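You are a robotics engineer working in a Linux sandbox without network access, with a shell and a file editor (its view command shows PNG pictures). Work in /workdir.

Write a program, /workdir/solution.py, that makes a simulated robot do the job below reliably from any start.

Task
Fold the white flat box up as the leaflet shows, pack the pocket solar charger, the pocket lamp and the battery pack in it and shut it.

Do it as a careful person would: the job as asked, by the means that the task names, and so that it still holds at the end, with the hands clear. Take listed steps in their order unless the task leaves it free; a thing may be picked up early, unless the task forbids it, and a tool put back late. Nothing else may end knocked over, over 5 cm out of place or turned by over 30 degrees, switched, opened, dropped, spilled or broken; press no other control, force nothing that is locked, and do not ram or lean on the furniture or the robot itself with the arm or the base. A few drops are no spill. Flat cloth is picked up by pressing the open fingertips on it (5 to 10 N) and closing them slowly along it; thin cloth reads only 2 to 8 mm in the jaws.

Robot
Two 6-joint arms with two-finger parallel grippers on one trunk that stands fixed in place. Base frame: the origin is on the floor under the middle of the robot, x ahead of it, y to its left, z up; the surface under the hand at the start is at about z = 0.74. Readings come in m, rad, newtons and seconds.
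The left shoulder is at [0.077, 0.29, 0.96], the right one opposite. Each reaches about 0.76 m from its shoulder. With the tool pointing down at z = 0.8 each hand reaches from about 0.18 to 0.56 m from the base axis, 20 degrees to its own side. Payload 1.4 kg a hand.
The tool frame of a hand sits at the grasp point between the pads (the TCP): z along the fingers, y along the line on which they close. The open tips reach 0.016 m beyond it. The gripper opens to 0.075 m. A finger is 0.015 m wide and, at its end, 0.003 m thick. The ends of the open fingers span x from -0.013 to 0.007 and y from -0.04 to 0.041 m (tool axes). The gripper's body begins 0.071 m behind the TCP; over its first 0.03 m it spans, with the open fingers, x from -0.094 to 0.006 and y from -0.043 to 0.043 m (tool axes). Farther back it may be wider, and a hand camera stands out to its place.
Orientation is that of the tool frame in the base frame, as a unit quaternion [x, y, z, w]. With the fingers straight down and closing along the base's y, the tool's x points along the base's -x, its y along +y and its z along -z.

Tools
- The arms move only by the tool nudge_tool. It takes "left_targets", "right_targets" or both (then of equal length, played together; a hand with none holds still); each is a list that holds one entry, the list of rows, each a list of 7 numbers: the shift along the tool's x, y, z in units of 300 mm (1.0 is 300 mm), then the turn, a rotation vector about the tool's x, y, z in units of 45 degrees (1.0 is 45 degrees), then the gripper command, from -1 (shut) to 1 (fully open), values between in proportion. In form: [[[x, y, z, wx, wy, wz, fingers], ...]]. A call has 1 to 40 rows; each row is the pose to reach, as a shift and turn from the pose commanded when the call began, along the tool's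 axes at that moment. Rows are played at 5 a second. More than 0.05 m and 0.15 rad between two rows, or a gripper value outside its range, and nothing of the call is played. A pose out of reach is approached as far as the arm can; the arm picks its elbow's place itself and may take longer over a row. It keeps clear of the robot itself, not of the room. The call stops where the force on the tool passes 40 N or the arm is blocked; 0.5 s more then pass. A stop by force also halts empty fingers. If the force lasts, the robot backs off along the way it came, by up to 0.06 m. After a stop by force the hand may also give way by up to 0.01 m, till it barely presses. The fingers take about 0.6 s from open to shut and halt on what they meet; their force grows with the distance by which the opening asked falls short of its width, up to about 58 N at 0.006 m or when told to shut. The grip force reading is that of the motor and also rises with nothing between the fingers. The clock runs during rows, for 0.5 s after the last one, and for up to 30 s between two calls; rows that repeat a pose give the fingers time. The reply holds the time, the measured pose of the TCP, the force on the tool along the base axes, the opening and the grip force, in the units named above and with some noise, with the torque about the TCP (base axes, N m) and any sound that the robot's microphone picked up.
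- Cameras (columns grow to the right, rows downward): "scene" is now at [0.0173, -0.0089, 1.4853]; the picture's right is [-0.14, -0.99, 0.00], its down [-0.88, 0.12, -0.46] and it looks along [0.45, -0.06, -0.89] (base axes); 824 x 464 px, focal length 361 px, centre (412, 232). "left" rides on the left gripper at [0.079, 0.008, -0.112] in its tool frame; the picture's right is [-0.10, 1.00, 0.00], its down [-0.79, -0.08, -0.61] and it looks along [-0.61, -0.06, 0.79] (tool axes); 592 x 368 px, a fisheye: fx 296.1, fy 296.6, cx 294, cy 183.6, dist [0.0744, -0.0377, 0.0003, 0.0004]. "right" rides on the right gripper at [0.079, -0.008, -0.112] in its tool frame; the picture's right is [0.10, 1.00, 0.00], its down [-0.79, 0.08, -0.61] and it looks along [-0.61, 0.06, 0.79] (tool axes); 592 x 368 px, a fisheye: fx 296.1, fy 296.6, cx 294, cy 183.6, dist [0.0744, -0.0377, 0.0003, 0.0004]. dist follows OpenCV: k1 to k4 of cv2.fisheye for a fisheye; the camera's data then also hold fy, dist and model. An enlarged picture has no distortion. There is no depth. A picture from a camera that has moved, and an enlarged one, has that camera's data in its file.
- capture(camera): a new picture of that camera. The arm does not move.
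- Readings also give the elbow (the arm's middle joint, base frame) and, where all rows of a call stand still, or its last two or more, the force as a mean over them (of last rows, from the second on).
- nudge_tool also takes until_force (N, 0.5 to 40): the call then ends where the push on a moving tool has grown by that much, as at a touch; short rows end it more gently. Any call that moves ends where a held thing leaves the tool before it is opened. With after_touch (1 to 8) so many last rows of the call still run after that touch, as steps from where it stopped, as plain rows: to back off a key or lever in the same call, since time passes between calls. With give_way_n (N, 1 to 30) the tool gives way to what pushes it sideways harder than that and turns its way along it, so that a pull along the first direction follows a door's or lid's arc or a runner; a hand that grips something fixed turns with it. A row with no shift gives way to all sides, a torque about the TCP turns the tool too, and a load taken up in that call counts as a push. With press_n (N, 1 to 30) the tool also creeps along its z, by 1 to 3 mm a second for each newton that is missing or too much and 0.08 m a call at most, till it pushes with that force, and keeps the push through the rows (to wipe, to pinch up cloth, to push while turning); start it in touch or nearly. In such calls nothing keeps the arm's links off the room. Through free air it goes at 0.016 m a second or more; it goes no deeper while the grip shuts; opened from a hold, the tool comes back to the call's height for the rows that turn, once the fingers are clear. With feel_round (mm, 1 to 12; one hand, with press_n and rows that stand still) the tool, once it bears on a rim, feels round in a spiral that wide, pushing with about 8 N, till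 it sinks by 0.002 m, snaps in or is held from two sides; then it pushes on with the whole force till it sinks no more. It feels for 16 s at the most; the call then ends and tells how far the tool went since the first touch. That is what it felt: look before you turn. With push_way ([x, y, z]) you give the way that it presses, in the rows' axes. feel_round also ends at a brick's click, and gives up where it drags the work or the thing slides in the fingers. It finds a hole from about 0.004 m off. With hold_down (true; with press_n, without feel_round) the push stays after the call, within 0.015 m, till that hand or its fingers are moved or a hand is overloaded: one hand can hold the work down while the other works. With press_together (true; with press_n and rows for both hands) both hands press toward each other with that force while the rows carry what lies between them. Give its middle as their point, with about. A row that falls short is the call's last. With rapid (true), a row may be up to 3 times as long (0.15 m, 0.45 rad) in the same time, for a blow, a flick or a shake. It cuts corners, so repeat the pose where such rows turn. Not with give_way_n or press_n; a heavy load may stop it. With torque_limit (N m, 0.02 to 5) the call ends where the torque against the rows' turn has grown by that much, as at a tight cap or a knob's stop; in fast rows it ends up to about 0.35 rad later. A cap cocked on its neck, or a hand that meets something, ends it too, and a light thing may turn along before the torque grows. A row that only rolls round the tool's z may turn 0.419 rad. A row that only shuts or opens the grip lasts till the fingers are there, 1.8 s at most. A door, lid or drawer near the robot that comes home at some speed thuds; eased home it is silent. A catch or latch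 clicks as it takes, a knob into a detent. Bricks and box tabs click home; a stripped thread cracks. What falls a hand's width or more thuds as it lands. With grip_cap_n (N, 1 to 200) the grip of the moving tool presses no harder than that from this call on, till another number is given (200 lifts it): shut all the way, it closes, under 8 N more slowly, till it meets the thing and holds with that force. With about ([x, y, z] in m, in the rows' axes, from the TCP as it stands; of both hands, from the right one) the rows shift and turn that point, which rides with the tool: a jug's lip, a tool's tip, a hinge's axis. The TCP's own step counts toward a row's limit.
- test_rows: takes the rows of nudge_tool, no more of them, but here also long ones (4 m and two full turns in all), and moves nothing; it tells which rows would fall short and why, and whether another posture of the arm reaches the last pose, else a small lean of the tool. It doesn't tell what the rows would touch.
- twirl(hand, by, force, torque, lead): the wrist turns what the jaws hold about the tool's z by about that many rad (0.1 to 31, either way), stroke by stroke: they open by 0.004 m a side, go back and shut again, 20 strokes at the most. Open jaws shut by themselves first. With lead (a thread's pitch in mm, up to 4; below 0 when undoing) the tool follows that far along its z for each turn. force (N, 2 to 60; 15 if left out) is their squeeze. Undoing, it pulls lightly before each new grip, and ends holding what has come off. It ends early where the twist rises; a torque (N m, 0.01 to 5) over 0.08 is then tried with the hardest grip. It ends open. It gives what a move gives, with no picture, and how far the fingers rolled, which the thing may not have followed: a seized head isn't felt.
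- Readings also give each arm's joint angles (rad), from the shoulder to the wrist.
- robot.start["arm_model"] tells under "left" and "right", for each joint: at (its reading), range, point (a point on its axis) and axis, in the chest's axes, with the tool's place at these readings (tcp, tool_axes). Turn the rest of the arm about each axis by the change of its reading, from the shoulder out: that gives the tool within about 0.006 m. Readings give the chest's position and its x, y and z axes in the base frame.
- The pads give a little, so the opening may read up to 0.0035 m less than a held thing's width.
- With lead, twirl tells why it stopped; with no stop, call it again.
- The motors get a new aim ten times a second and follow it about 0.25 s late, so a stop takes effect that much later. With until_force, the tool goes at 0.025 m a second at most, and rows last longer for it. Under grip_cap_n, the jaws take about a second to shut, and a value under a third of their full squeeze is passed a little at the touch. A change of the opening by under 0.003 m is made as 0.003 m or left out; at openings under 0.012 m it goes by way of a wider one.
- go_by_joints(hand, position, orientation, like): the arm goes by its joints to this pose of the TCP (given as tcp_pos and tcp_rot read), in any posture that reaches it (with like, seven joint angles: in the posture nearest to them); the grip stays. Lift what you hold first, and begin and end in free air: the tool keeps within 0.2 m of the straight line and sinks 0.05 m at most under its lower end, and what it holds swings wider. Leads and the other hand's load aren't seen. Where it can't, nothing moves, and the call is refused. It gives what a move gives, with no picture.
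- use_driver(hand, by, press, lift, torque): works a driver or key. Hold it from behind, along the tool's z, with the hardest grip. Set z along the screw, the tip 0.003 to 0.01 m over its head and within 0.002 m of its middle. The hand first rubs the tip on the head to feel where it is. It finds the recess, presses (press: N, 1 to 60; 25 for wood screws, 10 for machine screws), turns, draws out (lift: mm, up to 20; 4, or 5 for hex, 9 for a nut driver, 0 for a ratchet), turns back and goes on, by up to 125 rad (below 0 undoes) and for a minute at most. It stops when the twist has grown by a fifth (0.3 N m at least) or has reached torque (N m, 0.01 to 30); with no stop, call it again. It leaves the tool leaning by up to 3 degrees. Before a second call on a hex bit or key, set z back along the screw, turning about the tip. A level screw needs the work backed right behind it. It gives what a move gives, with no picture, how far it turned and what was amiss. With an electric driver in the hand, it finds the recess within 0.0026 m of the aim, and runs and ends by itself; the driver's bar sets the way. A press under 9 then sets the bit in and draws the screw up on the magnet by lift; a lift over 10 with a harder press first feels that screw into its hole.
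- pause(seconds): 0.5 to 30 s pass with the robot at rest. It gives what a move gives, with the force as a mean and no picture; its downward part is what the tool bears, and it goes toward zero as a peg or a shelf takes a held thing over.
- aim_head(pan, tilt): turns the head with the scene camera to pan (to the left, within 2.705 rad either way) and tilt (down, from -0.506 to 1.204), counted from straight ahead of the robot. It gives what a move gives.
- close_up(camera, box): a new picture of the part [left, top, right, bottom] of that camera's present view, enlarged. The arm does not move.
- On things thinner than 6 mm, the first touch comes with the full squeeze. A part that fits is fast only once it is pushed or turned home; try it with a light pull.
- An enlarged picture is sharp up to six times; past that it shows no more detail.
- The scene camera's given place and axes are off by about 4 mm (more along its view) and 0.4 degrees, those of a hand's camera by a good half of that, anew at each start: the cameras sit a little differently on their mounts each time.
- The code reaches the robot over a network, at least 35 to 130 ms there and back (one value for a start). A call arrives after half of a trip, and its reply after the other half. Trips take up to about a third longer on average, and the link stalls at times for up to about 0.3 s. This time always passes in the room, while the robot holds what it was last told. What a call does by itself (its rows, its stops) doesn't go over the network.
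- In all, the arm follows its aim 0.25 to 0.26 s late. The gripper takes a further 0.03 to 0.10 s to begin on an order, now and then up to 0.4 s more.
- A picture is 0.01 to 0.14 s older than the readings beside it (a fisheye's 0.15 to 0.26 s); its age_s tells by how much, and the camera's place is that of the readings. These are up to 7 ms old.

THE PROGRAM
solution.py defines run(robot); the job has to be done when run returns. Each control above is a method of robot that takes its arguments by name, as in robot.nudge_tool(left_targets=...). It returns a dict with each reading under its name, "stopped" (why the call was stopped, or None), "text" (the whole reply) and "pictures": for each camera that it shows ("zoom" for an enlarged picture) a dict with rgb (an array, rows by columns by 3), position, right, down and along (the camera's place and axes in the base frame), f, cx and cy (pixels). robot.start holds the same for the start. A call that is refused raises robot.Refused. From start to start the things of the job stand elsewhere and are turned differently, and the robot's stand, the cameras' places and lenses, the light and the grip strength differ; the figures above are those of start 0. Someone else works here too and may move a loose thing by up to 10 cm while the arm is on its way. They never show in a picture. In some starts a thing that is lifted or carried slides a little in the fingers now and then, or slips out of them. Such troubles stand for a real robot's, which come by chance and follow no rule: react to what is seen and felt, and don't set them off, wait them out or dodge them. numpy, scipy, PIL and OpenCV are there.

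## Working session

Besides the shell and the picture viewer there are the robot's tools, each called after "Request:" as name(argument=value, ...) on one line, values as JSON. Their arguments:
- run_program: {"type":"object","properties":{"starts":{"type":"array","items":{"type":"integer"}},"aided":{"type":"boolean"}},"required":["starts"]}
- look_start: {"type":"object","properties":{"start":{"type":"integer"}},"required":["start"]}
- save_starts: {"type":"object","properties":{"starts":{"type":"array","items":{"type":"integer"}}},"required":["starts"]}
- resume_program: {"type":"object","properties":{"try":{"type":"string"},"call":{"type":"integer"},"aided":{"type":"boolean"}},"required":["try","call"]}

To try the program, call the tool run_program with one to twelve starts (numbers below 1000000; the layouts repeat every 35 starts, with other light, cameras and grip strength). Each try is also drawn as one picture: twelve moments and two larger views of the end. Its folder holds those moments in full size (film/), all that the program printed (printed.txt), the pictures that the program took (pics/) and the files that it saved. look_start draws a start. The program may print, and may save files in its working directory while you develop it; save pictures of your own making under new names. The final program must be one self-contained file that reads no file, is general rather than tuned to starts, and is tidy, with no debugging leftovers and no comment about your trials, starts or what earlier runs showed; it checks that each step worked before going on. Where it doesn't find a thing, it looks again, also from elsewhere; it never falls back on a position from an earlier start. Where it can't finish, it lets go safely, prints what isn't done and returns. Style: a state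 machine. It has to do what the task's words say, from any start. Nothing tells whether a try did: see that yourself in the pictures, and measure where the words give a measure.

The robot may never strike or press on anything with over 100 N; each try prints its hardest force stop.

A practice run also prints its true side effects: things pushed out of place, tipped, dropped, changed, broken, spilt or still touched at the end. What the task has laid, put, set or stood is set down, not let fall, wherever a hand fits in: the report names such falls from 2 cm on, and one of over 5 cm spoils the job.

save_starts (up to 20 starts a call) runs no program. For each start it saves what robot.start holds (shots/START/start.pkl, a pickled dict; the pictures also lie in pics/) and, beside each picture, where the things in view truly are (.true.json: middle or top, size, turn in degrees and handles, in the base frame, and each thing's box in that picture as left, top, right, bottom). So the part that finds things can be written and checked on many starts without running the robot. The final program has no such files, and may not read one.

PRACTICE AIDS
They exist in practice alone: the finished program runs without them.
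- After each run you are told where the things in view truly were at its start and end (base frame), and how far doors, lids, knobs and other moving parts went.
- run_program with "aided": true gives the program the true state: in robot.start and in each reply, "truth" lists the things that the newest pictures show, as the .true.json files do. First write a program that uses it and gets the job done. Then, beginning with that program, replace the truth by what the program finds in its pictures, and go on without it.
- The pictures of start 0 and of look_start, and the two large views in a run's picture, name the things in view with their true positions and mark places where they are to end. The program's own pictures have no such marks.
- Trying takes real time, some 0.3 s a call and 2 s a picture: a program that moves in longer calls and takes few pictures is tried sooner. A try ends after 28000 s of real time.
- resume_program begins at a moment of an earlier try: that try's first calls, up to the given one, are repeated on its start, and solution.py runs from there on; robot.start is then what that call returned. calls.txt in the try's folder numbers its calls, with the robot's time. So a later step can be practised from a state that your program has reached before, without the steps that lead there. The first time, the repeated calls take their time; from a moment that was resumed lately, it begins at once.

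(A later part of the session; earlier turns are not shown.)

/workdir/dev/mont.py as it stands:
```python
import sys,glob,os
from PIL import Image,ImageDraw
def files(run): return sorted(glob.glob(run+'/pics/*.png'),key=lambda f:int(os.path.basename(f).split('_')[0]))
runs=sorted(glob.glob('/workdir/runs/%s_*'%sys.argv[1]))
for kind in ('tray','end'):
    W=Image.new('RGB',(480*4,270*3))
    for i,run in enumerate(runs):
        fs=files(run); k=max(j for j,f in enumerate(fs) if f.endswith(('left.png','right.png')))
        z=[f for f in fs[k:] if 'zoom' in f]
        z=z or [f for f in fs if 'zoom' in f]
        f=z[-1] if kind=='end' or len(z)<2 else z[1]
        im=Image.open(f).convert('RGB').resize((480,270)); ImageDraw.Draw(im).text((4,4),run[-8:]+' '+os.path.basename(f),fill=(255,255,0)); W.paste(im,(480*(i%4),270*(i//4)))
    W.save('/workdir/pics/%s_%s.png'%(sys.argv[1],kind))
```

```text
truly, parts that move: white flat box left front ear turns from 90 (shut) to 0 (open) degrees: -0 at the start, -26.8 to 152.4 on the way, 89.6 at the end; white flat box wall top turns from 90 (shut) to 0 (open) degrees: -0 at the start, -0 to 98.4 on the way, 90.6 at the end; white flat box inner wall turns from 90 (shut) to 0 (open) degrees: -0 at the start, -0 to 108.6 on the way, 88.5 at the end; white flat box front wall turns from 90 (shut) to 0 (open) degrees: -0 at the start, -0 to 90.8 on the way, 89.3 at the end; white flat box left side turns from 90 (shut) to 0 (open) degrees: 0 at the start, -0.1 to 145.8 on the way, 89.2 at the end; white flat box right front ear turns from 90 (shut) to 0 (open) degrees: -0 at the start, -27.3 to 152.2 on the way, 89.6 at the end; white flat box right side turns from 90 (shut) to 0 (open) degrees: 0 at the start, 0 to 145.9 on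 the way, 89.2 at the end; white flat box left back ear turns from 90 (shut) to 0 (open) degrees: 0 at the start, -26.8 to 152.1 on the way, 89.7 at the end
While in 'shift': the battery pack seems to have been moved.
The box is folded, packed and shut.

start 421: the program ran to its end; ended at 1034 s after 484 calls; force stops 0; side effects: none; picture: runs/196_start421/film.png
truly, at the start (base frame, m): white flat box middle [0.478, -0.026, 0.741], turned -96.0 degrees; pocket solar charger middle [0.323, 0.115, 0.748], turned -90.0 degrees; white flat box inside top [0.48, -0.026, 0.743], turned -96.0 degrees; pocket lamp middle [0.53, 0.168, 0.749], turned -122.0 degrees; battery pack middle [0.634, 0.125, 0.749], turned -157.0 degrees; white flat box left front ear middle [0.41, 0.102, 0.741], turned to -0.0 degrees (shut 90.0, open 0.0); white flat box left side middle [0.492, 0.093, 0.741], turned to 0.0 degrees (shut 90.0, open 0.0); white flat box inner wall middle [0.349, -0.011, 0.741], turned to -0.0 degrees (shut 90.0, open 0.0); white flat box right front ear middle [0.384, -0.135, 0.741], turned to -0.0 degrees (shut 90.0, open 0.0); white flat box wall top middle [0.374, -0.014, 0.741], turned to -0.0 degrees (shut 90.0, open 0.0); white flat box front wall middle [0.4, -0.017, 0.741], turned to -0.0 degrees (shut 90.0, open 0.0); white flat box left back ear middle [0.57, 0.084, 0.741], turned to 0.0 degrees (shut 90.0, open 0.0); white flat box right side middle [0.465, -0.144, 0.741], turned to 0.0 degrees (shut 90.0, open 0.0); white flat box back wall middle [0.557, -0.034, 0.741], turned to -0.0 degrees (shut 90.0, open 0.0); white flat box right back ear middle [0.543, -0.152, 0.741], turned to 0.0 degrees (shut 90.0, open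 0.0); white flat box left lid wing middle [0.645, 0.065, 0.741], turned to 0.0 degrees (shut 90.0, open 0.0)
truly, at the end (base frame, m): white flat box middle [0.38, -0.017, 0.741], turned -36.0 degrees; white flat box inside top [0.381, -0.015, 0.743], turned -36.0 degrees; battery pack middle [0.342, 0.021, 0.752], turned 145.0 degrees; box leaflet middle [0.6, -0.428, 0.873], turned -83.0 degrees; white plug middle [0.447, -0.747, 0.746], turned 0.0 degrees
truly, parts that move: white flat box left front ear turns from 90 (shut) to 0 (open) degrees: -0 at the start, -24.8 to 151.6 on the way, 89.6 at the end; white flat box left side turns from 90 (shut) to 0 (open) degrees: 0 at the start, 0 to 145.1 on the way, 89.7 at the end; white flat box inner wall turns from 90 (shut) to 0 (open) degrees: -0 at the start, -0 to 101.4 on the way, 85.6 at the end; white flat box right front ear turns from 90 (shut) to 0 (open) degrees: -0 at the start, -25.5 to 152.7 on the way, 89.6 at the end; white flat box wall top turns from 90 (shut) to 0 (open) degrees: -0 at the start, -0 to 98 on the way, 93.5 at the end; white flat box front wall turns from 90 (shut) to 0 (open) degrees: -0 at the start, -0 to 90.9 on the way, 89.4 at the end; white flat box left back ear turns from 90 (shut) to 0 (open) degrees: 0 at the start, -24.8 to 151.4 on the way, 91.7 at the end; white flat box right side turns from 90 (shut) to 0 (open) degrees: 0 at the start, -0.3 to 145.3 on the way, 89.6 at the end
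The box is folded, packed and shut.

start 422: the program ran to its end; ended at 1063 s after 517 calls; force stops 0; side effects: none; picture: runs/196_start422/film.png
truly, at the start (base frame, m): white flat box middle [0.415, -0.119, 0.741], turned -20.0 degrees; pocket solar charger middle [0.282, 0.091, 0.748], turned 91.0 degrees; white flat box inside top [0.416, -0.117, 0.743], turned -20.0 degrees; pocket lamp middle [0.451, 0.192, 0.749], turned 73.0 degrees; battery pack middle [0.582, 0.136, 0.749], turned 128.0 degrees; white flat box left front ear middle [0.276, -0.155, 0.741], turned to -0.0 degrees (shut 90.0, open 0.0); white flat box left lid wing middle [0.367, 0.064, 0.741], turned to 0.0 degrees (shut 90.0, open 0.0); white flat box left side middle [0.303, -0.079, 0.741], turned to 0.0 degrees (shut 90.0, open 0.0); white flat box front wall middle [0.389, -0.194, 0.741], turned to -0.0 degrees (shut 90.0, open 0.0); white flat box left back ear middle [0.33, -0.005, 0.741], turned to 0.0 degrees (shut 90.0, open 0.0); white flat box wall top middle [0.38, -0.218, 0.741], turned to -0.0 degrees (shut 90.0, open 0.0); white flat box inner wall middle [0.371, -0.242, 0.741], turned to -0.0 degrees (shut 90.0, open 0.0); white flat box lid flap middle [0.491, 0.091, 0.741], turned to 0.0 degrees (shut 90.0, open 0.0); white flat box lid middle [0.468, 0.025, 0.741], turned to -0.0 degrees (shut 90.0, open 0.0); white flat box back wall middle [0.442, -0.044, 0.741], turned to -0.0 degrees (shut 90.0, open 0.0); white flat box right front ear middle [0.5, -0.236, 0.741], turned to -0.0 degrees (shut 90.0, open 0.0)
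truly, at the end (base frame, m): white flat box middle [0.436, 0.029, 0.741], turned -171.0 degrees; pocket solar charger middle [0.386, 0.016, 0.751], turned 8.0 degrees; white flat box inside top [0.437, 0.027, 0.743], turned -171.0 degrees; pocket lamp middle [0.441, 0.026, 0.752], turned 8.0 degrees; battery pack middle [0.493, 0.035, 0.752], turned 8.0 degrees; red plug middle [0.277, -0.732, 0.746], turned 0.0 degrees; yellow plug middle [0.337, -0.727, 0.746], turned 0.0 degrees; box leaflet middle [0.597, -0.485, 0.873], turned -91.0 degrees; green plug middle [0.307, -0.797, 0.746], turned 0.0 degrees; white flat box wall top middle [0.428, 0.082, 0.786], turned to 91.7 degrees (shut 90.0, open 0.0)
truly, parts that move: white flat box left front ear turns from 90 (shut) to 0 (open) degrees: -0 at the start, -28.8 to 151.7 on the way, 89.6 at the end; white flat box left lid wing turns from 90 (shut) to 0 (open) degrees: 0 at the start, 0 to 105.4 on the way, 87.6 at the end; white flat box left side turns from 90 (shut) to 0 (open) degrees: 0 at the start, -0.5 to 147 on the way, 89.8 at the end; white flat box front wall turns from 90 (shut) to 0 (open) degrees: -0 at the start, -0 to 90.6 on the way, 89.4 at the end; white flat box left back ear turns from 90 (shut) to 0 (open) degrees: 0 at the start, -28.8 to 150.9 on the way, 89.5 at the end; white flat box wall top turns from 90 (shut) to 0 (open) degrees: -0 at the start, -0 to 98.2 on the way, 91.7 at the end; white flat box inner wall turns from 90 (shut) to 0 (open) degrees: -0 at the start, -0 to 110.8 on the way, 87.4 at the end; white flat box lid flap turns from 90 (shut) to 0 (open) degrees: 0 at the start, 0 to 138.7 on the way, 84 at the end
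While in 'fold': a pose was out of reach.
The box is folded, packed and shut.

start 423: the program ran to its end; ended at 1087 s after 521 calls; force stops 0; side effects: none; picture: runs/196_start423/film.png
truly, at the start (base frame, m): white flat box middle [0.417, -0.206, 0.741], turned -78.0 degrees; pocket solar charger middle [0.338, 0.082, 0.748], turned -82.0 degrees; white flat box inside top [0.419, -0.205, 0.743], turned -78.0 degrees; pocket lamp middle [0.36, -0.007, 0.749], turned -152.0 degrees; battery pack middle [0.615, 0.063, 0.749], turned -157.0 degrees; white flat box inner wall middle [0.289, -0.233, 0.741], turned to -0.0 degrees (shut 90.0, open 0.0); white flat box wall top middle [0.314, -0.228, 0.741], turned to -0.0 degrees (shut 90.0, open 0.0); white flat box front wall middle [0.339, -0.222, 0.741], turned to -0.0 degrees (shut 90.0, open 0.0); white flat box right front ear middle [0.362, -0.339, 0.741], turned to -0.0 degrees (shut 90.0, open 0.0); white flat box left front ear middle [0.312, -0.106, 0.741], turned to -0.0 degrees (shut 90.0, open 0.0); white flat box right side middle [0.442, -0.322, 0.741], turned to 0.0 degrees (shut 90.0, open 0.0); white flat box left side middle [0.392, -0.089, 0.741], turned to 0.0 degrees (shut 90.0, open 0.0); white flat box back wall middle [0.494, -0.189, 0.741], turned to -0.0 degrees (shut 90.0, open 0.0); white flat box right back ear middle [0.519, -0.306, 0.741], turned to 0.0 degrees (shut 90.0, open 0.0); white flat box left back ear middle [0.469, -0.073, 0.741], turned to 0.0 degrees (shut 90.0, open 0.0); white flat box lid middle [0.567, -0.174, 0.741], turned to -0.0 degrees (shut 90.0, open 0.0)
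truly, at the end (base frame, m): white flat box middle [0.374, -0.163, 0.741], turned -25.0 degrees; white flat box inside top [0.375, -0.161, 0.743], turned -25.0 degrees; battery pack middle [0.332, -0.13, 0.752], turned 156.0 degrees; white flat box wall top middle [0.352, -0.211, 0.786], turned to 90.7 degrees (shut 90.0, open 0.0); white flat box front wall middle [0.35, -0.214, 0.764], turned to 89.3 degrees (shut 90.0, open 0.0); white flat box inner wall middle [0.353, -0.208, 0.764], turned to 88.4 degrees (shut 90.0, open 0.0); white flat box lid flap middle [0.355, -0.204, 0.762], turned to 84.7 degrees (shut 90.0, open 0.0); white flat box lid middle [0.377, -0.157, 0.783], turned to 95.0 degrees (shut 90.0, open 0.0); white flat box right side middle [0.462, -0.203, 0.764], turned to 89.7 degrees (shut 90.0, open 0.0); white flat box right lid wing middle [0.46, -0.198, 0.767], turned to 87.6 degrees (shut 90.0, open 0.0); white flat box left side middle [0.287, -0.122, 0.764], turned to 89.8 degrees (shut 90.0, open 0.0); white flat box left lid wing middle [0.292, -0.119, 0.767], turned to 87.6 degrees (shut 90.0, open 0.0); white flat box back wall middle [0.399, -0.111, 0.764], turned to 88.5 degrees (shut 90.0, open 0.0); white flat box left back ear middle [0.333, -0.084, 0.764], turned to 89.5 degrees (shut 90.0, open 0.0); box leaflet middle [0.668, -0.542, 0.873], turned -85.0 degrees; yellow plug middle [0.387, -0.827, 0.746], turned 0.0 degrees
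truly, parts that move: white flat box inner wall turns from 90 (shut) to 0 (open) degrees: -0 at the start, -0 to 102 on the way, 88.4 at the end; white flat box wall top turns from 90 (shut) to 0 (open) degrees: -0 at the start, -0 to 97.8 on the way, 90.7 at the end; white flat box front wall turns from 90 (shut) to 0 (open) degrees: -0 at the start, -0 to 91.5 on the way, 89.3 at the end; white flat box right front ear turns from 90 (shut) to 0 (open) degrees: -0 at the start, -21.3 to 151.2 on the way, 89.6 at the end; white flat box left front ear turns from 90 (shut) to 0 (open) degrees: -0 at the start, -20.1 to 151.7 on the way, 89.6 at the end; white flat box right side turns from 90 (shut) to 0 (open) degrees: 0 at the start, 0 to 143.8 on the way, 89.7 at the end; white flat box left side turns from 90 (shut) to 0 (open) degrees: 0 at the start, -1 to 143.3 on the way, 89.8 at the end; white flat box back wall turns from 90 (shut) to 0 (open) degrees: -0 at the start, -4.2 to 90.6 on the way, 88.5 at the end
While in 'shift': the solar charger seems to have been moved.
The box is folded, packed and shut.

start 425: the program ran to its end; ended at 1087 s after 513 calls; force stops 1, the hardest at 40 N; side effects: none; picture: runs/196_start425/film.png
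truly, at the start (base frame, m): white flat box middle [0.46, -0.094, 0.741], turned -86.0 degrees; pocket solar charger middle [0.33, 0.19, 0.748], turned 44.0 degrees; white flat box inside top [0.461, -0.093, 0.743], turned -86.0 degrees; pocket lamp middle [0.472, 0.13, 0.749], turned -44.0 degrees; battery pack middle [0.594, 0.134, 0.749], turned 31.0 degrees; white flat box inner wall middle [0.33, -0.104, 0.741], turned to -0.0 degrees (shut 90.0, open 0.0); white flat box wall top middle [0.355, -0.102, 0.741], turned to -0.0 degrees (shut 90.0, open 0.0); white flat box front wall middle [0.381, -0.1, 0.741], turned to -0.0 degrees (shut 90.0, open 0.0); white flat box right front ear middle [0.388, -0.219, 0.741], turned to 0.0 degrees (shut 90.0, open 0.0); white flat box left front ear middle [0.369, 0.019, 0.741], turned to -0.0 degrees (shut 90.0, open 0.0); white flat box left side middle [0.45, 0.025, 0.741], turned to 0.0 degrees (shut 90.0, open 0.0); white flat box right side middle [0.469, -0.212, 0.741], turned to -0.0 degrees (shut 90.0, open 0.0); white flat box left back ear middle [0.529, 0.031, 0.741], turned to 0.0 degrees (shut 90.0, open 0.0); white flat box back wall middle [0.539, -0.087, 0.741], turned to 0.0 degrees (shut 90.0, open 0.0); white flat box right back ear middle [0.547, -0.206, 0.741], turned to 0.0 degrees (shut 90.0, open 0.0); white flat box left lid wing middle [0.607, 0.027, 0.741], turned to 0.0 degrees (shut 90.0, open 0.0)
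truly, at the end (base frame, m): white flat box middle [0.389, -0.022, 0.741], turned -31.0 degrees; pocket solar charger middle [0.436, -0.044, 0.751], turned -31.0 degrees; white flat box inside top [0.39, -0.021, 0.743], turned -31.0 degrees; battery pack middle [0.348, 0.014, 0.752], turned -31.0 degrees; yellow plug middle [0.387, -0.727, 0.746], turned 0.0 degrees; box leaflet middle [0.62, -0.437, 0.873], turned -84.0 degrees; white flat box right front ear middle [0.419, -0.103, 0.764], turned to 89.6 degrees (shut 90.0, open 0.0); white flat box wall top middle [0.361, -0.068, 0.786], turned to 90.7 degrees (shut 90.0, open 0.0); white flat box front wall middle [0.359, -0.071, 0.764], turned to 89.3 degrees (shut 90.0, open 0.0); white flat box inner wall middle [0.363, -0.065, 0.764], turned to 88.4 degrees (shut 90.0, open 0.0)
truly, parts that move: white flat box inner wall turns from 90 (shut) to 0 (open) degrees: -0 at the start, -0 to 108.6 on the way, 88.4 at the end; white flat box wall top turns from 90 (shut) to 0 (open) degrees: -0 at the start, -0 to 98.5 on the way, 90.7 at the end; white flat box front wall turns from 90 (shut) to 0 (open) degrees: -0 at the start, -0.1 to 90.9 on the way, 89.3 at the end; white flat box right front ear turns from 90 (shut) to 0 (open) degrees: 0 at the start, -27.8 to 152.6 on the way, 89.6 at the end; white flat box left front ear turns from 90 (shut) to 0 (open) degrees: -0 at the start, -22.6 to 151.6 on the way, 89.6 at the end; white flat box left side turns from 90 (shut) to 0 (open) degrees: 0 at the start, -0.8 to 144.3 on the way, 89.4 at the end; white flat box right side turns from 90 (shut) to 0 (open) degrees: -0 at the start, -0 to 146.1 on the way, 89.5 at the end; white flat box left back ear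 turns from 90 (shut) to 0 (open) degrees: 0 at the start, -22.6 to 151.6 on the way, 90.1 at the end
While in 'fold': the right jaws read 35.3 mm.
The box is folded, packed and shut.

start 426: the program ran to its end; ended at 1148 s after 541 calls; force stops 1, the hardest at 40 N; side effects: none; picture: runs/196_start426/film.png
truly, at the start (base frame, m): white flat box middle [0.385, -0.059, 0.741], turned 170.0 degrees; pocket solar charger middle [0.288, 0.149, 0.748], turned -147.0 degrees; white flat box inside top [0.384, -0.061, 0.743], turned 170.0 degrees; pocket lamp middle [0.398, 0.201, 0.749], turned 79.0 degrees; battery pack middle [0.577, 0.139, 0.749], turned -142.0 degrees; white flat box back wall middle [0.371, -0.137, 0.741], turned to -0.0 degrees (shut 90.0, open 0.0); white flat box right back ear middle [0.254, -0.116, 0.741], turned to 0.0 degrees (shut 90.0, open 0.0); white flat box right side middle [0.267, -0.039, 0.741], turned to 0.0 degrees (shut 90.0, open 0.0); white flat box right lid wing middle [0.251, -0.194, 0.741], turned to 0.0 degrees (shut 90.0, open 0.0); white flat box lid middle [0.358, -0.21, 0.741], turned to -0.0 degrees (shut 90.0, open 0.0); white flat box inner wall middle [0.407, 0.07, 0.741], turned to -0.0 degrees (shut 90.0, open 0.0); white flat box front wall middle [0.398, 0.019, 0.741], turned to -0.0 degrees (shut 90.0, open 0.0); white flat box right front ear middle [0.281, 0.042, 0.741], turned to -0.0 degrees (shut 90.0, open 0.0); white flat box wall top middle [0.403, 0.045, 0.741], turned to -0.0 degrees (shut 90.0, open 0.0); white flat box left back ear middle [0.488, -0.157, 0.741], turned to 0.0 degrees (shut 90.0, open 0.0); white flat box lid flap middle [0.346, -0.279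, 0.741], turned to 0.0 degrees (shut 90.0, open 0.0)
truly, at the end (base frame, m): white flat box middle [0.376, 0.037, 0.741], turned -161.0 degrees; pocket solar charger middle [0.33, 0.018, 0.751], turned -160.0 degrees; white flat box inside top [0.377, 0.036, 0.743], turned -161.0 degrees; pocket lamp middle [0.381, 0.035, 0.752], turned 20.0 degrees; red plug middle [0.277, -0.732, 0.746], turned 0.0 degrees; green plug middle [0.307, -0.797, 0.746], turned 0.0 degrees; box leaflet middle [0.636, -0.386, 0.873], turned -86.0 degrees; white flat box wall top middle [0.359, 0.088, 0.786], turned to 92.9 degrees (shut 90.0, open 0.0); white flat box front wall middle [0.358, 0.091, 0.764], turned to 89.4 degrees (shut 90.0, open 0.0); white flat box inner wall middle [0.36, 0.084, 0.764], turned to 86.2 degrees (shut 90.0, open 0.0); white flat box lid flap middle [0.361, 0.08, 0.765], turned to 85.8 degrees (shut 90.0, open 0.0)
truly, parts that move: white flat box back wall turns from 90 (shut) to 0 (open) degrees: -0 at the start, -4.5 to 90.6 on the way, 88.1 at the end; white flat box right back ear turns from 90 (shut) to 0 (open) degrees: 0 at the start, -14 to 151.9 on the way, 90.7 at the end; white flat box right side turns from 90 (shut) to 0 (open) degrees: 0 at the start, -1.3 to 141.2 on the way, 89.5 at the end; white flat box right lid wing turns from 90 (shut) to 0 (open) degrees: 0 at the start, 0 to 103.8 on the way, 87.6 at the end; white flat box lid turns from 90 (shut) to 0 (open) degrees: -0 at the start, -5.1 to 93.9 on the way, 93.9 at the end; white flat box inner wall turns from 90 (shut) to 0 (open) degrees: -0 at the start, -0 to 101.7 on the way, 86.2 at the end; white flat box front wall turns from 90 (shut) to 0 (open) degrees: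 -0 at the start, -0.8 to 91.4 on the way, 89.4 at the end; white flat box right front ear turns from 90 (shut) to 0 (open) degrees: -0 at the start, -14.1 to 150.7 on the way, 89.6 at the end
While in 'haul': the right jaws read 35.2 mm.
The box is folded, packed and shut.

start 427: the program ran to its end; ended at 1032 s after 497 calls; force stops 0; side effects: none; picture: runs/196_start427/film.png
truly, at the start (base frame, m): white flat box middle [0.478, -0.049, 0.741], turned -173.0 degrees; pocket solar charger middle [0.361, 0.15, 0.748], turned -160.0 degrees; white flat box inside top [0.478, -0.051, 0.743], turned -173.0 degrees; pocket lamp middle [0.463, 0.147, 0.749], turned -131.0 degrees; battery pack middle [0.576, 0.119, 0.749], turned 7.0 degrees; white flat box right side middle [0.36, -0.064, 0.741], turned to 0.0 degrees (shut 90.0, open 0.0); white flat box inner wall middle [0.462, 0.08, 0.741], turned to -0.0 degrees (shut 90.0, open 0.0); white flat box right back ear middle [0.37, -0.142, 0.741], turned to 0.0 degrees (shut 90.0, open 0.0); white flat box right front ear middle [0.35, 0.017, 0.741], turned to -0.0 degrees (shut 90.0, open 0.0); white flat box wall top middle [0.465, 0.055, 0.741], turned to -0.0 degrees (shut 90.0, open 0.0); white flat box front wall middle [0.468, 0.029, 0.741], turned to -0.0 degrees (shut 90.0, open 0.0); white flat box right lid wing middle [0.39, -0.217, 0.741], turned to 0.0 degrees (shut 90.0, open 0.0); white flat box back wall middle [0.488, -0.128, 0.741], turned to -0.0 degrees (shut 90.0, open 0.0); white flat box left front ear middle [0.586, 0.047, 0.741], turned to -0.0 degrees (shut 90.0, open 0.0); white flat box lid middle [0.497, -0.201, 0.741], turned to -0.0 degrees (shut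 90.0, open 0.0); white flat box lid flap middle [0.506, -0.27, 0.741], turned to 0.0 degrees (shut 90.0, open 0.0)
truly, at the end (base frame, m): white flat box middle [0.38, -0.066, 0.741], turned -156.0 degrees; white flat box inside top [0.381, -0.067, 0.743], turned -156.0 degrees; pocket lamp middle [0.386, -0.064, 0.752], turned -157.0 degrees; white flat box right back ear middle [0.336, -0.143, 0.764], turned to 89.3 degrees (shut 90.0, open 0.0); white flat box right lid wing middle [0.297, -0.107, 0.771], turned to 87.4 degrees (shut 90.0, open 0.0); white flat box right side middle [0.292, -0.105, 0.764], turned to 89.1 degrees (shut 90.0, open 0.0); white flat box back wall middle [0.404, -0.119, 0.764], turned to 87.2 degrees (shut 90.0, open 0.0); white flat box lid middle [0.383, -0.072, 0.787], turned to 92.2 degrees (shut 90.0, open 0.0); box leaflet middle [0.683, -0.508, 0.873], turned -88.0 degrees
truly, parts that move: white flat box right side turns from 90 (shut) to 0 (open) degrees: 0 at the start, -0.8 to 145.5 on the way, 89.1 at the end; white flat box inner wall turns from 90 (shut) to 0 (open) degrees: -0 at the start, -0 to 107.1 on the way, 89.6 at the end; white flat box right back ear turns from 90 (shut) to 0 (open) degrees: 0 at the start, -26 to 151.6 on the way, 89.3 at the end; white flat box right front ear turns from 90 (shut) to 0 (open) degrees: -0 at the start, -26.1 to 151.8 on the way, 89.6 at the end; white flat box wall top turns from 90 (shut) to 0 (open) degrees: -0 at the start, -0 to 98.5 on the way, 89.5 at the end; white flat box front wall turns from 90 (shut) to 0 (open) degrees: -0 at the start, -0 to 91.2 on the way, 89.3 at the end; white flat box right lid wing turns from 90 (shut) to 0 (open) degrees: 0 at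 the start, 0 to 100.9 on the way, 87.4 at the end; white flat box back wall turns from 90 (shut) to 0 (open) degrees: -0 at the start, -4.2 to 90.6 on the way, 87.2 at the end
The box is folded, packed and shut.

start 431: the program ran to its end; ended at 1048 s after 505 calls; force stops 0; side effects: none; picture: runs/196_start431/film.png
truly, at the start (base frame, m): white flat box middle [0.45, -0.14, 0.741], turned -107.0 degrees; pocket solar charger middle [0.302, 0.071, 0.748], turned 0.0 degrees; white flat box inside top [0.451, -0.14, 0.743], turned -107.0 degrees; pocket lamp middle [0.407, 0.087, 0.749], turned -65.0 degrees; battery pack middle [0.617, 0.022, 0.749], turned -21.0 degrees; white flat box right front ear middle [0.337, -0.23, 0.741], turned to -0.0 degrees (shut 90.0, open 0.0); white flat box right side middle [0.415, -0.254, 0.741], turned to 0.0 degrees (shut 90.0, open 0.0); white flat box front wall middle [0.374, -0.117, 0.741], turned to -0.0 degrees (shut 90.0, open 0.0); white flat box wall top middle [0.349, -0.109, 0.741], turned to -0.0 degrees (shut 90.0, open 0.0); white flat box inner wall middle [0.325, -0.102, 0.741], turned to -0.0 degrees (shut 90.0, open 0.0); white flat box right back ear middle [0.49, -0.277, 0.741], turned to 0.0 degrees (shut 90.0, open 0.0); white flat box back wall middle [0.526, -0.163, 0.741], turned to -0.0 degrees (shut 90.0, open 0.0); white flat box left front ear middle [0.406, -0.002, 0.741], turned to -0.0 degrees (shut 90.0, open 0.0); white flat box left side middle [0.484, -0.026, 0.741], turned to 0.0 degrees (shut 90.0, open 0.0); white flat box right lid wing middle [0.567, -0.289, 0.741], turned to 0.0 degrees (shut 90.0, open 0.0); white flat box lid middle [0.596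, -0.184, 0.741], turned to -0.0 degrees (shut 90.0, open 0.0)
truly, at the end (base frame, m): white flat box middle [0.393, -0.039, 0.741], turned -19.0 degrees; pocket solar charger middle [0.442, -0.049, 0.751], turned -18.0 degrees; white flat box inside top [0.394, -0.037, 0.743], turned -19.0 degrees; pocket lamp middle [0.393, -0.032, 0.752], turned -19.0 degrees; battery pack middle [0.342, -0.018, 0.752], turned -20.0 degrees; box leaflet middle [0.573, -0.568, 0.873], turned -77.0 degrees; red plug middle [0.277, -0.832, 0.746], turned 0.0 degrees; white flat box wall top middle [0.376, -0.089, 0.787], turned to 90.0 degrees (shut 90.0, open 0.0); white flat box front wall middle [0.375, -0.092, 0.764], turned to 89.3 degrees (shut 90.0, open 0.0); white flat box inner wall middle [0.377, -0.086, 0.764], turned to 89.1 degrees (shut 90.0, open 0.0); white flat box right front ear middle [0.44, -0.111, 0.764], turned to 89.6 degrees (shut 90.0, open 0.0); white flat box lid flap middle [0.379, -0.081, 0.768], turned to 86.4 degrees (shut 90.0, open 0.0); white flat box left front ear middle [0.311, -0.067, 0.764], turned to 89.6 degrees (shut 90.0, open 0.0)
truly, parts that move: white flat box right front ear turns from 90 (shut) to 0 (open) degrees: -0 at the start, -23 to 151.7 on the way, 89.6 at the end; white flat box right side turns from 90 (shut) to 0 (open) degrees: 0 at the start, -0.2 to 144.4 on the way, 89.8 at the end; white flat box front wall turns from 90 (shut) to 0 (open) degrees: -0 at the start, -0 to 91.6 on the way, 89.3 at the end; white flat box wall top turns from 90 (shut) to 0 (open) degrees: -0 at the start, -0 to 97.7 on the way, 90 at the end; white flat box inner wall turns from 90 (shut) to 0 (open) degrees: -0 at the start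, -0 to 110.3 on the way, 89.1 at the end; white flat box right back ear turns from 90 (shut) to 0 (open) degrees: 0 at the start, -23 to 151.5 on the way, 90 at the end; white flat box back wall turns from 90 (shut) to 0 (open) degrees: -0 at the start, -4.2 to 90.6 on the way, 87.2 at the end; white flat box left front ear turns from 90 (shut) to 0 (open) degrees: -0 at the start, -18.8 to 150.9 on the way, 89.6 at the end
The box is folded, packed and shut.

start 439: the program ran to its end; ended at 1078 s after 491 calls; force stops 1, the hardest at 40 N; side effects: none; picture: runs/196_start439/film.png
truly, at the start (base frame, m): white flat box middle [0.328, -0.108, 0.741], turned -80.0 degrees; pocket solar charger middle [0.268, 0.148, 0.748], turned -6.0 degrees; white flat box inside top [0.33, -0.108, 0.743], turned -80.0 degrees; pocket lamp middle [0.346, 0.199, 0.749], turned -90.0 degrees; battery pack middle [0.451, 0.167, 0.749], turned -110.0 degrees; white flat box front wall middle [0.25, -0.122, 0.741], turned to -0.0 degrees (shut 90.0, open 0.0); white flat box wall top middle [0.224, -0.126, 0.741], turned to -0.0 degrees (shut 90.0, open 0.0); white flat box inner wall middle [0.199, -0.13, 0.741], turned to -0.0 degrees (shut 90.0, open 0.0); white flat box left front ear middle [0.227, -0.005, 0.741], turned to -0.0 degrees (shut 90.0, open 0.0); white flat box left side middle [0.308, 0.009, 0.741], turned to 0.0 degrees (shut 90.0, open 0.0); white flat box right front ear middle [0.267, -0.239, 0.741], turned to -0.0 degrees (shut 90.0, open 0.0); white flat box back wall middle [0.406, -0.095, 0.741], turned to -0.0 degrees (shut 90.0, open 0.0); white flat box left back ear middle [0.386, 0.022, 0.741], turned to 0.0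 degrees (shut 90.0, open 0.0); white flat box right side middle [0.348, -0.226, 0.741], turned to 0.0 degrees (shut 90.0, open 0.0); white flat box left lid wing middle [0.464, 0.024, 0.741], turned to 0.0 degrees (shut 90.0, open 0.0); white flat box right back ear middle [0.426, -0.212, 0.741], turned to 0.0 degrees (shut 90.0, open 0.0)
truly, at the end (base frame, m): white flat box middle [0.399, 0.04, 0.741], turned -31.0 degrees; pocket solar charger middle [0.449, 0.021, 0.751], turned 149.0 degrees; white flat box inside top [0.399, 0.042, 0.743], turned -31.0 degrees; pocket lamp middle [0.398, 0.043, 0.752], turned -30.0 degrees; battery pack middle [0.355, 0.072, 0.752], turned -30.0 degrees; box leaflet middle [0.545, -0.482, 0.873], turned -81.0 degrees; yellow plug middle [0.287, -0.727, 0.746], turned 0.0 degrees; red plug middle [0.227, -0.732, 0.746], turned 0.0 degrees; green plug middle [0.257, -0.797, 0.746], turned 0.0 degrees; white flat box left back ear middle [0.365, 0.123, 0.764], turned to 89.4 degrees (shut 90.0, open 0.0); white flat box left lid wing middle [0.321, 0.091, 0.769], turned to 87.5 degrees (shut 90.0, open 0.0); white flat box left side middle [0.315, 0.09, 0.764], turned to 89.4 degrees (shut 90.0, open 0.0); white flat box back wall middle [0.428, 0.089, 0.764], turned to 88.4 degrees (shut 90.0, open 0.0)
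truly, parts that move: white flat box front wall turns from 90 (shut) to 0 (open) degrees: -0 at the start, -0 to 91.1 on the way, 89.3 at the end; white flat box wall top turns from 90 (shut) to 0 (open) degrees: -0 at the start, -0 to 98.4 on the way, 88.6 at the end; white flat box inner wall turns from 90 (shut) to 0 (open) degrees: -0 at the start, -0 to 110.5 on the way, 90.5 at the end; white flat box left front ear turns from 90 (shut) to 0 (open) degrees: -0 at the start, -23.6 to 151.8 on the way, 89.6 at the end; white flat box left side turns from 90 (shut) to 0 (open) degrees: 0 at the start, -1.4 to 144.6 on the way, 89.4 at the end; white flat box right front ear turns from 90 (shut) to 0 (open) degrees: -0 at the start, -22.8 to 151.8 on the way, 89.6 at the end; white flat box back wall turns from 90 (shut) to 0 (open) degrees: -0 at the start, -5 to 90.6 on the way, 88.4 at the end; white flat box left back ear turns from 90 (shut) to 0 (open) degrees: 0 at the start, -23.6 to 151.7 on the way, 89.4 at the end
While in 'shift': the battery pack seems to have been moved.
The box is folded, packed and shut.

start 441: the program ran to its end; ended at 1419 s after 637 calls; force stops 0; side effects: none; picture: runs/196_start441/film.png
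truly, at the start (base frame, m): white flat box middle [0.497, -0.145, 0.741], turned -110.0 degrees; pocket solar charger middle [0.247, 0.071, 0.748], turned -17.0 degrees; white flat box inside top [0.498, -0.145, 0.743], turned -110.0 degrees; pocket lamp middle [0.399, 0.063, 0.749], turned 104.0 degrees; battery pack middle [0.492, 0.086, 0.749], turned 54.0 degrees; white flat box right front ear middle [0.379, -0.229, 0.741], turned to -0.0 degrees (shut 90.0, open 0.0); white flat box inner wall middle [0.374, -0.1, 0.741], turned to 0.0 degrees (shut 90.0, open 0.0); white flat box wall top middle [0.398, -0.109, 0.741], turned to -0.0 degrees (shut 90.0, open 0.0); white flat box front wall middle [0.422, -0.118, 0.741], turned to -0.0 degrees (shut 90.0, open 0.0); white flat box right side middle [0.456, -0.257, 0.741], turned to 0.0 degrees (shut 90.0, open 0.0); white flat box left front ear middle [0.461, -0.005, 0.741], turned to -0.0 degrees (shut 90.0, open 0.0); white flat box right back ear middle [0.53, -0.284, 0.741], turned to 0.0 degrees (shut 90.0, open 0.0); white flat box back wall middle [0.571, -0.172, 0.741], turned to 0.0 degrees (shut 90.0, open 0.0); white flat box left side middle [0.537, -0.033, 0.741], turned to 0.0 degrees (shut 90.0, open 0.0); white flat box left back ear middle [0.611, -0.06, 0.741], turned to 0.0 degrees (shut 90.0, open 0.0); white flat box right lid wing middle [0.606, -0.3, 0.742], turned to 0.0 degrees (shut 90.0, open 0.0)
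truly, at the end (base frame, m): white flat box middle [0.343, -0.14, 0.741], turned -25.0 degrees; pocket solar charger middle [0.392, -0.157, 0.751], turned 155.0 degrees; white flat box inside top [0.344, -0.138, 0.743], turned -25.0 degrees; pocket lamp middle [0.343, -0.134, 0.752], turned -26.0 degrees; battery pack middle [0.296, -0.109, 0.752], turned -25.0 degrees; white flat box wall top middle [0.321, -0.188, 0.787], turned to 84.1 degrees (shut 90.0, open 0.0); white flat box front wall middle [0.319, -0.191, 0.764], turned to 89.4 degrees (shut 90.0, open 0.0); white flat box inner wall middle [0.322, -0.185, 0.765], turned to 94.9 degrees (shut 90.0, open 0.0); white flat box left front ear middle [0.26, -0.16, 0.763], turned to 89.6 degrees (shut 90.0, open 0.0); box leaflet middle [0.592, -0.572, 0.873], turned -89.0 degrees; white flat box right side middle [0.431, -0.181, 0.764], turned to 90.9 degrees (shut 90.0, open 0.0); white flat box left side middle [0.257, -0.099, 0.764], turned to 91.7 degrees (shut 90.0, open 0.0); red plug middle [0.277, -0.832, 0.746], turned 0.0 degrees; yellow plug middle [0.337, -0.827, 0.746], turned 0.0 degrees; white flat box lid flap middle [0.375, -0.073, 0.865], turned to 75.9 degrees (shut 90.0, open 0.0); white flat box right back ear middle [0.431, -0.121, 0.764], turned to 87.9 degrees (shut 90.0, open 0.0)
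truly, parts that move: white flat box right front ear turns from 90 (shut) to 0 (open) degrees: -0 at the start, -21.5 to 151.7 on the way, 89.6 at the end; white flat box inner wall turns from 90 (shut) to 0 (open) degrees: 0 at the start, 0 to 96.4 on the way, 94.9 at the end; white flat box wall top turns from 90 (shut) to 0 (open) degrees: -0 at the start, -0 to 99 on the way, 84.1 at the end; white flat box front wall turns from 90 (shut) to 0 (open) degrees: -0 at the start, -0 to 91.2 on the way, 89.4 at the end; white flat box right side turns from 90 (shut) to 0 (open) degrees: 0 at the start, 0 to 143.8 on the way, 90.9 at the end; white flat box left front ear turns from 90 (shut) to 0 (open) degrees: -0 at the start, -17.7 to 151.6 on the way, 89.6 at the end; white flat box right back ear turns from 90 (shut) to 0 (open) degrees: 0 at the start, -21.5 to 152.1 on the way, 87.9 at the end; white flat box back wall turns from 90 (shut) to 0 (open) degrees: 0 at the start, -4.5 to 90.6 on the way, 23 at the end
While in 'fold': the box seems to have been moved.
While in 'fold': the box seems to have been moved.
While in 'fold': the box seems to have been moved.
Not done: shut the lid; press the front wall home.
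```

```bash
cd /workdir && python3 dev/mont.py 196 && cat runs/196_start441/printed.txt && ls runs/196_start441
```

```text
While in 'fold': the box seems to have been moved.
While in 'fold': the box seems to have been moved.
While in 'fold': the box seems to have been moved.
Not done: shut the lid; press the front wall home.
calls.txt
film
film.png
pics
printed.txt
solution.py
```

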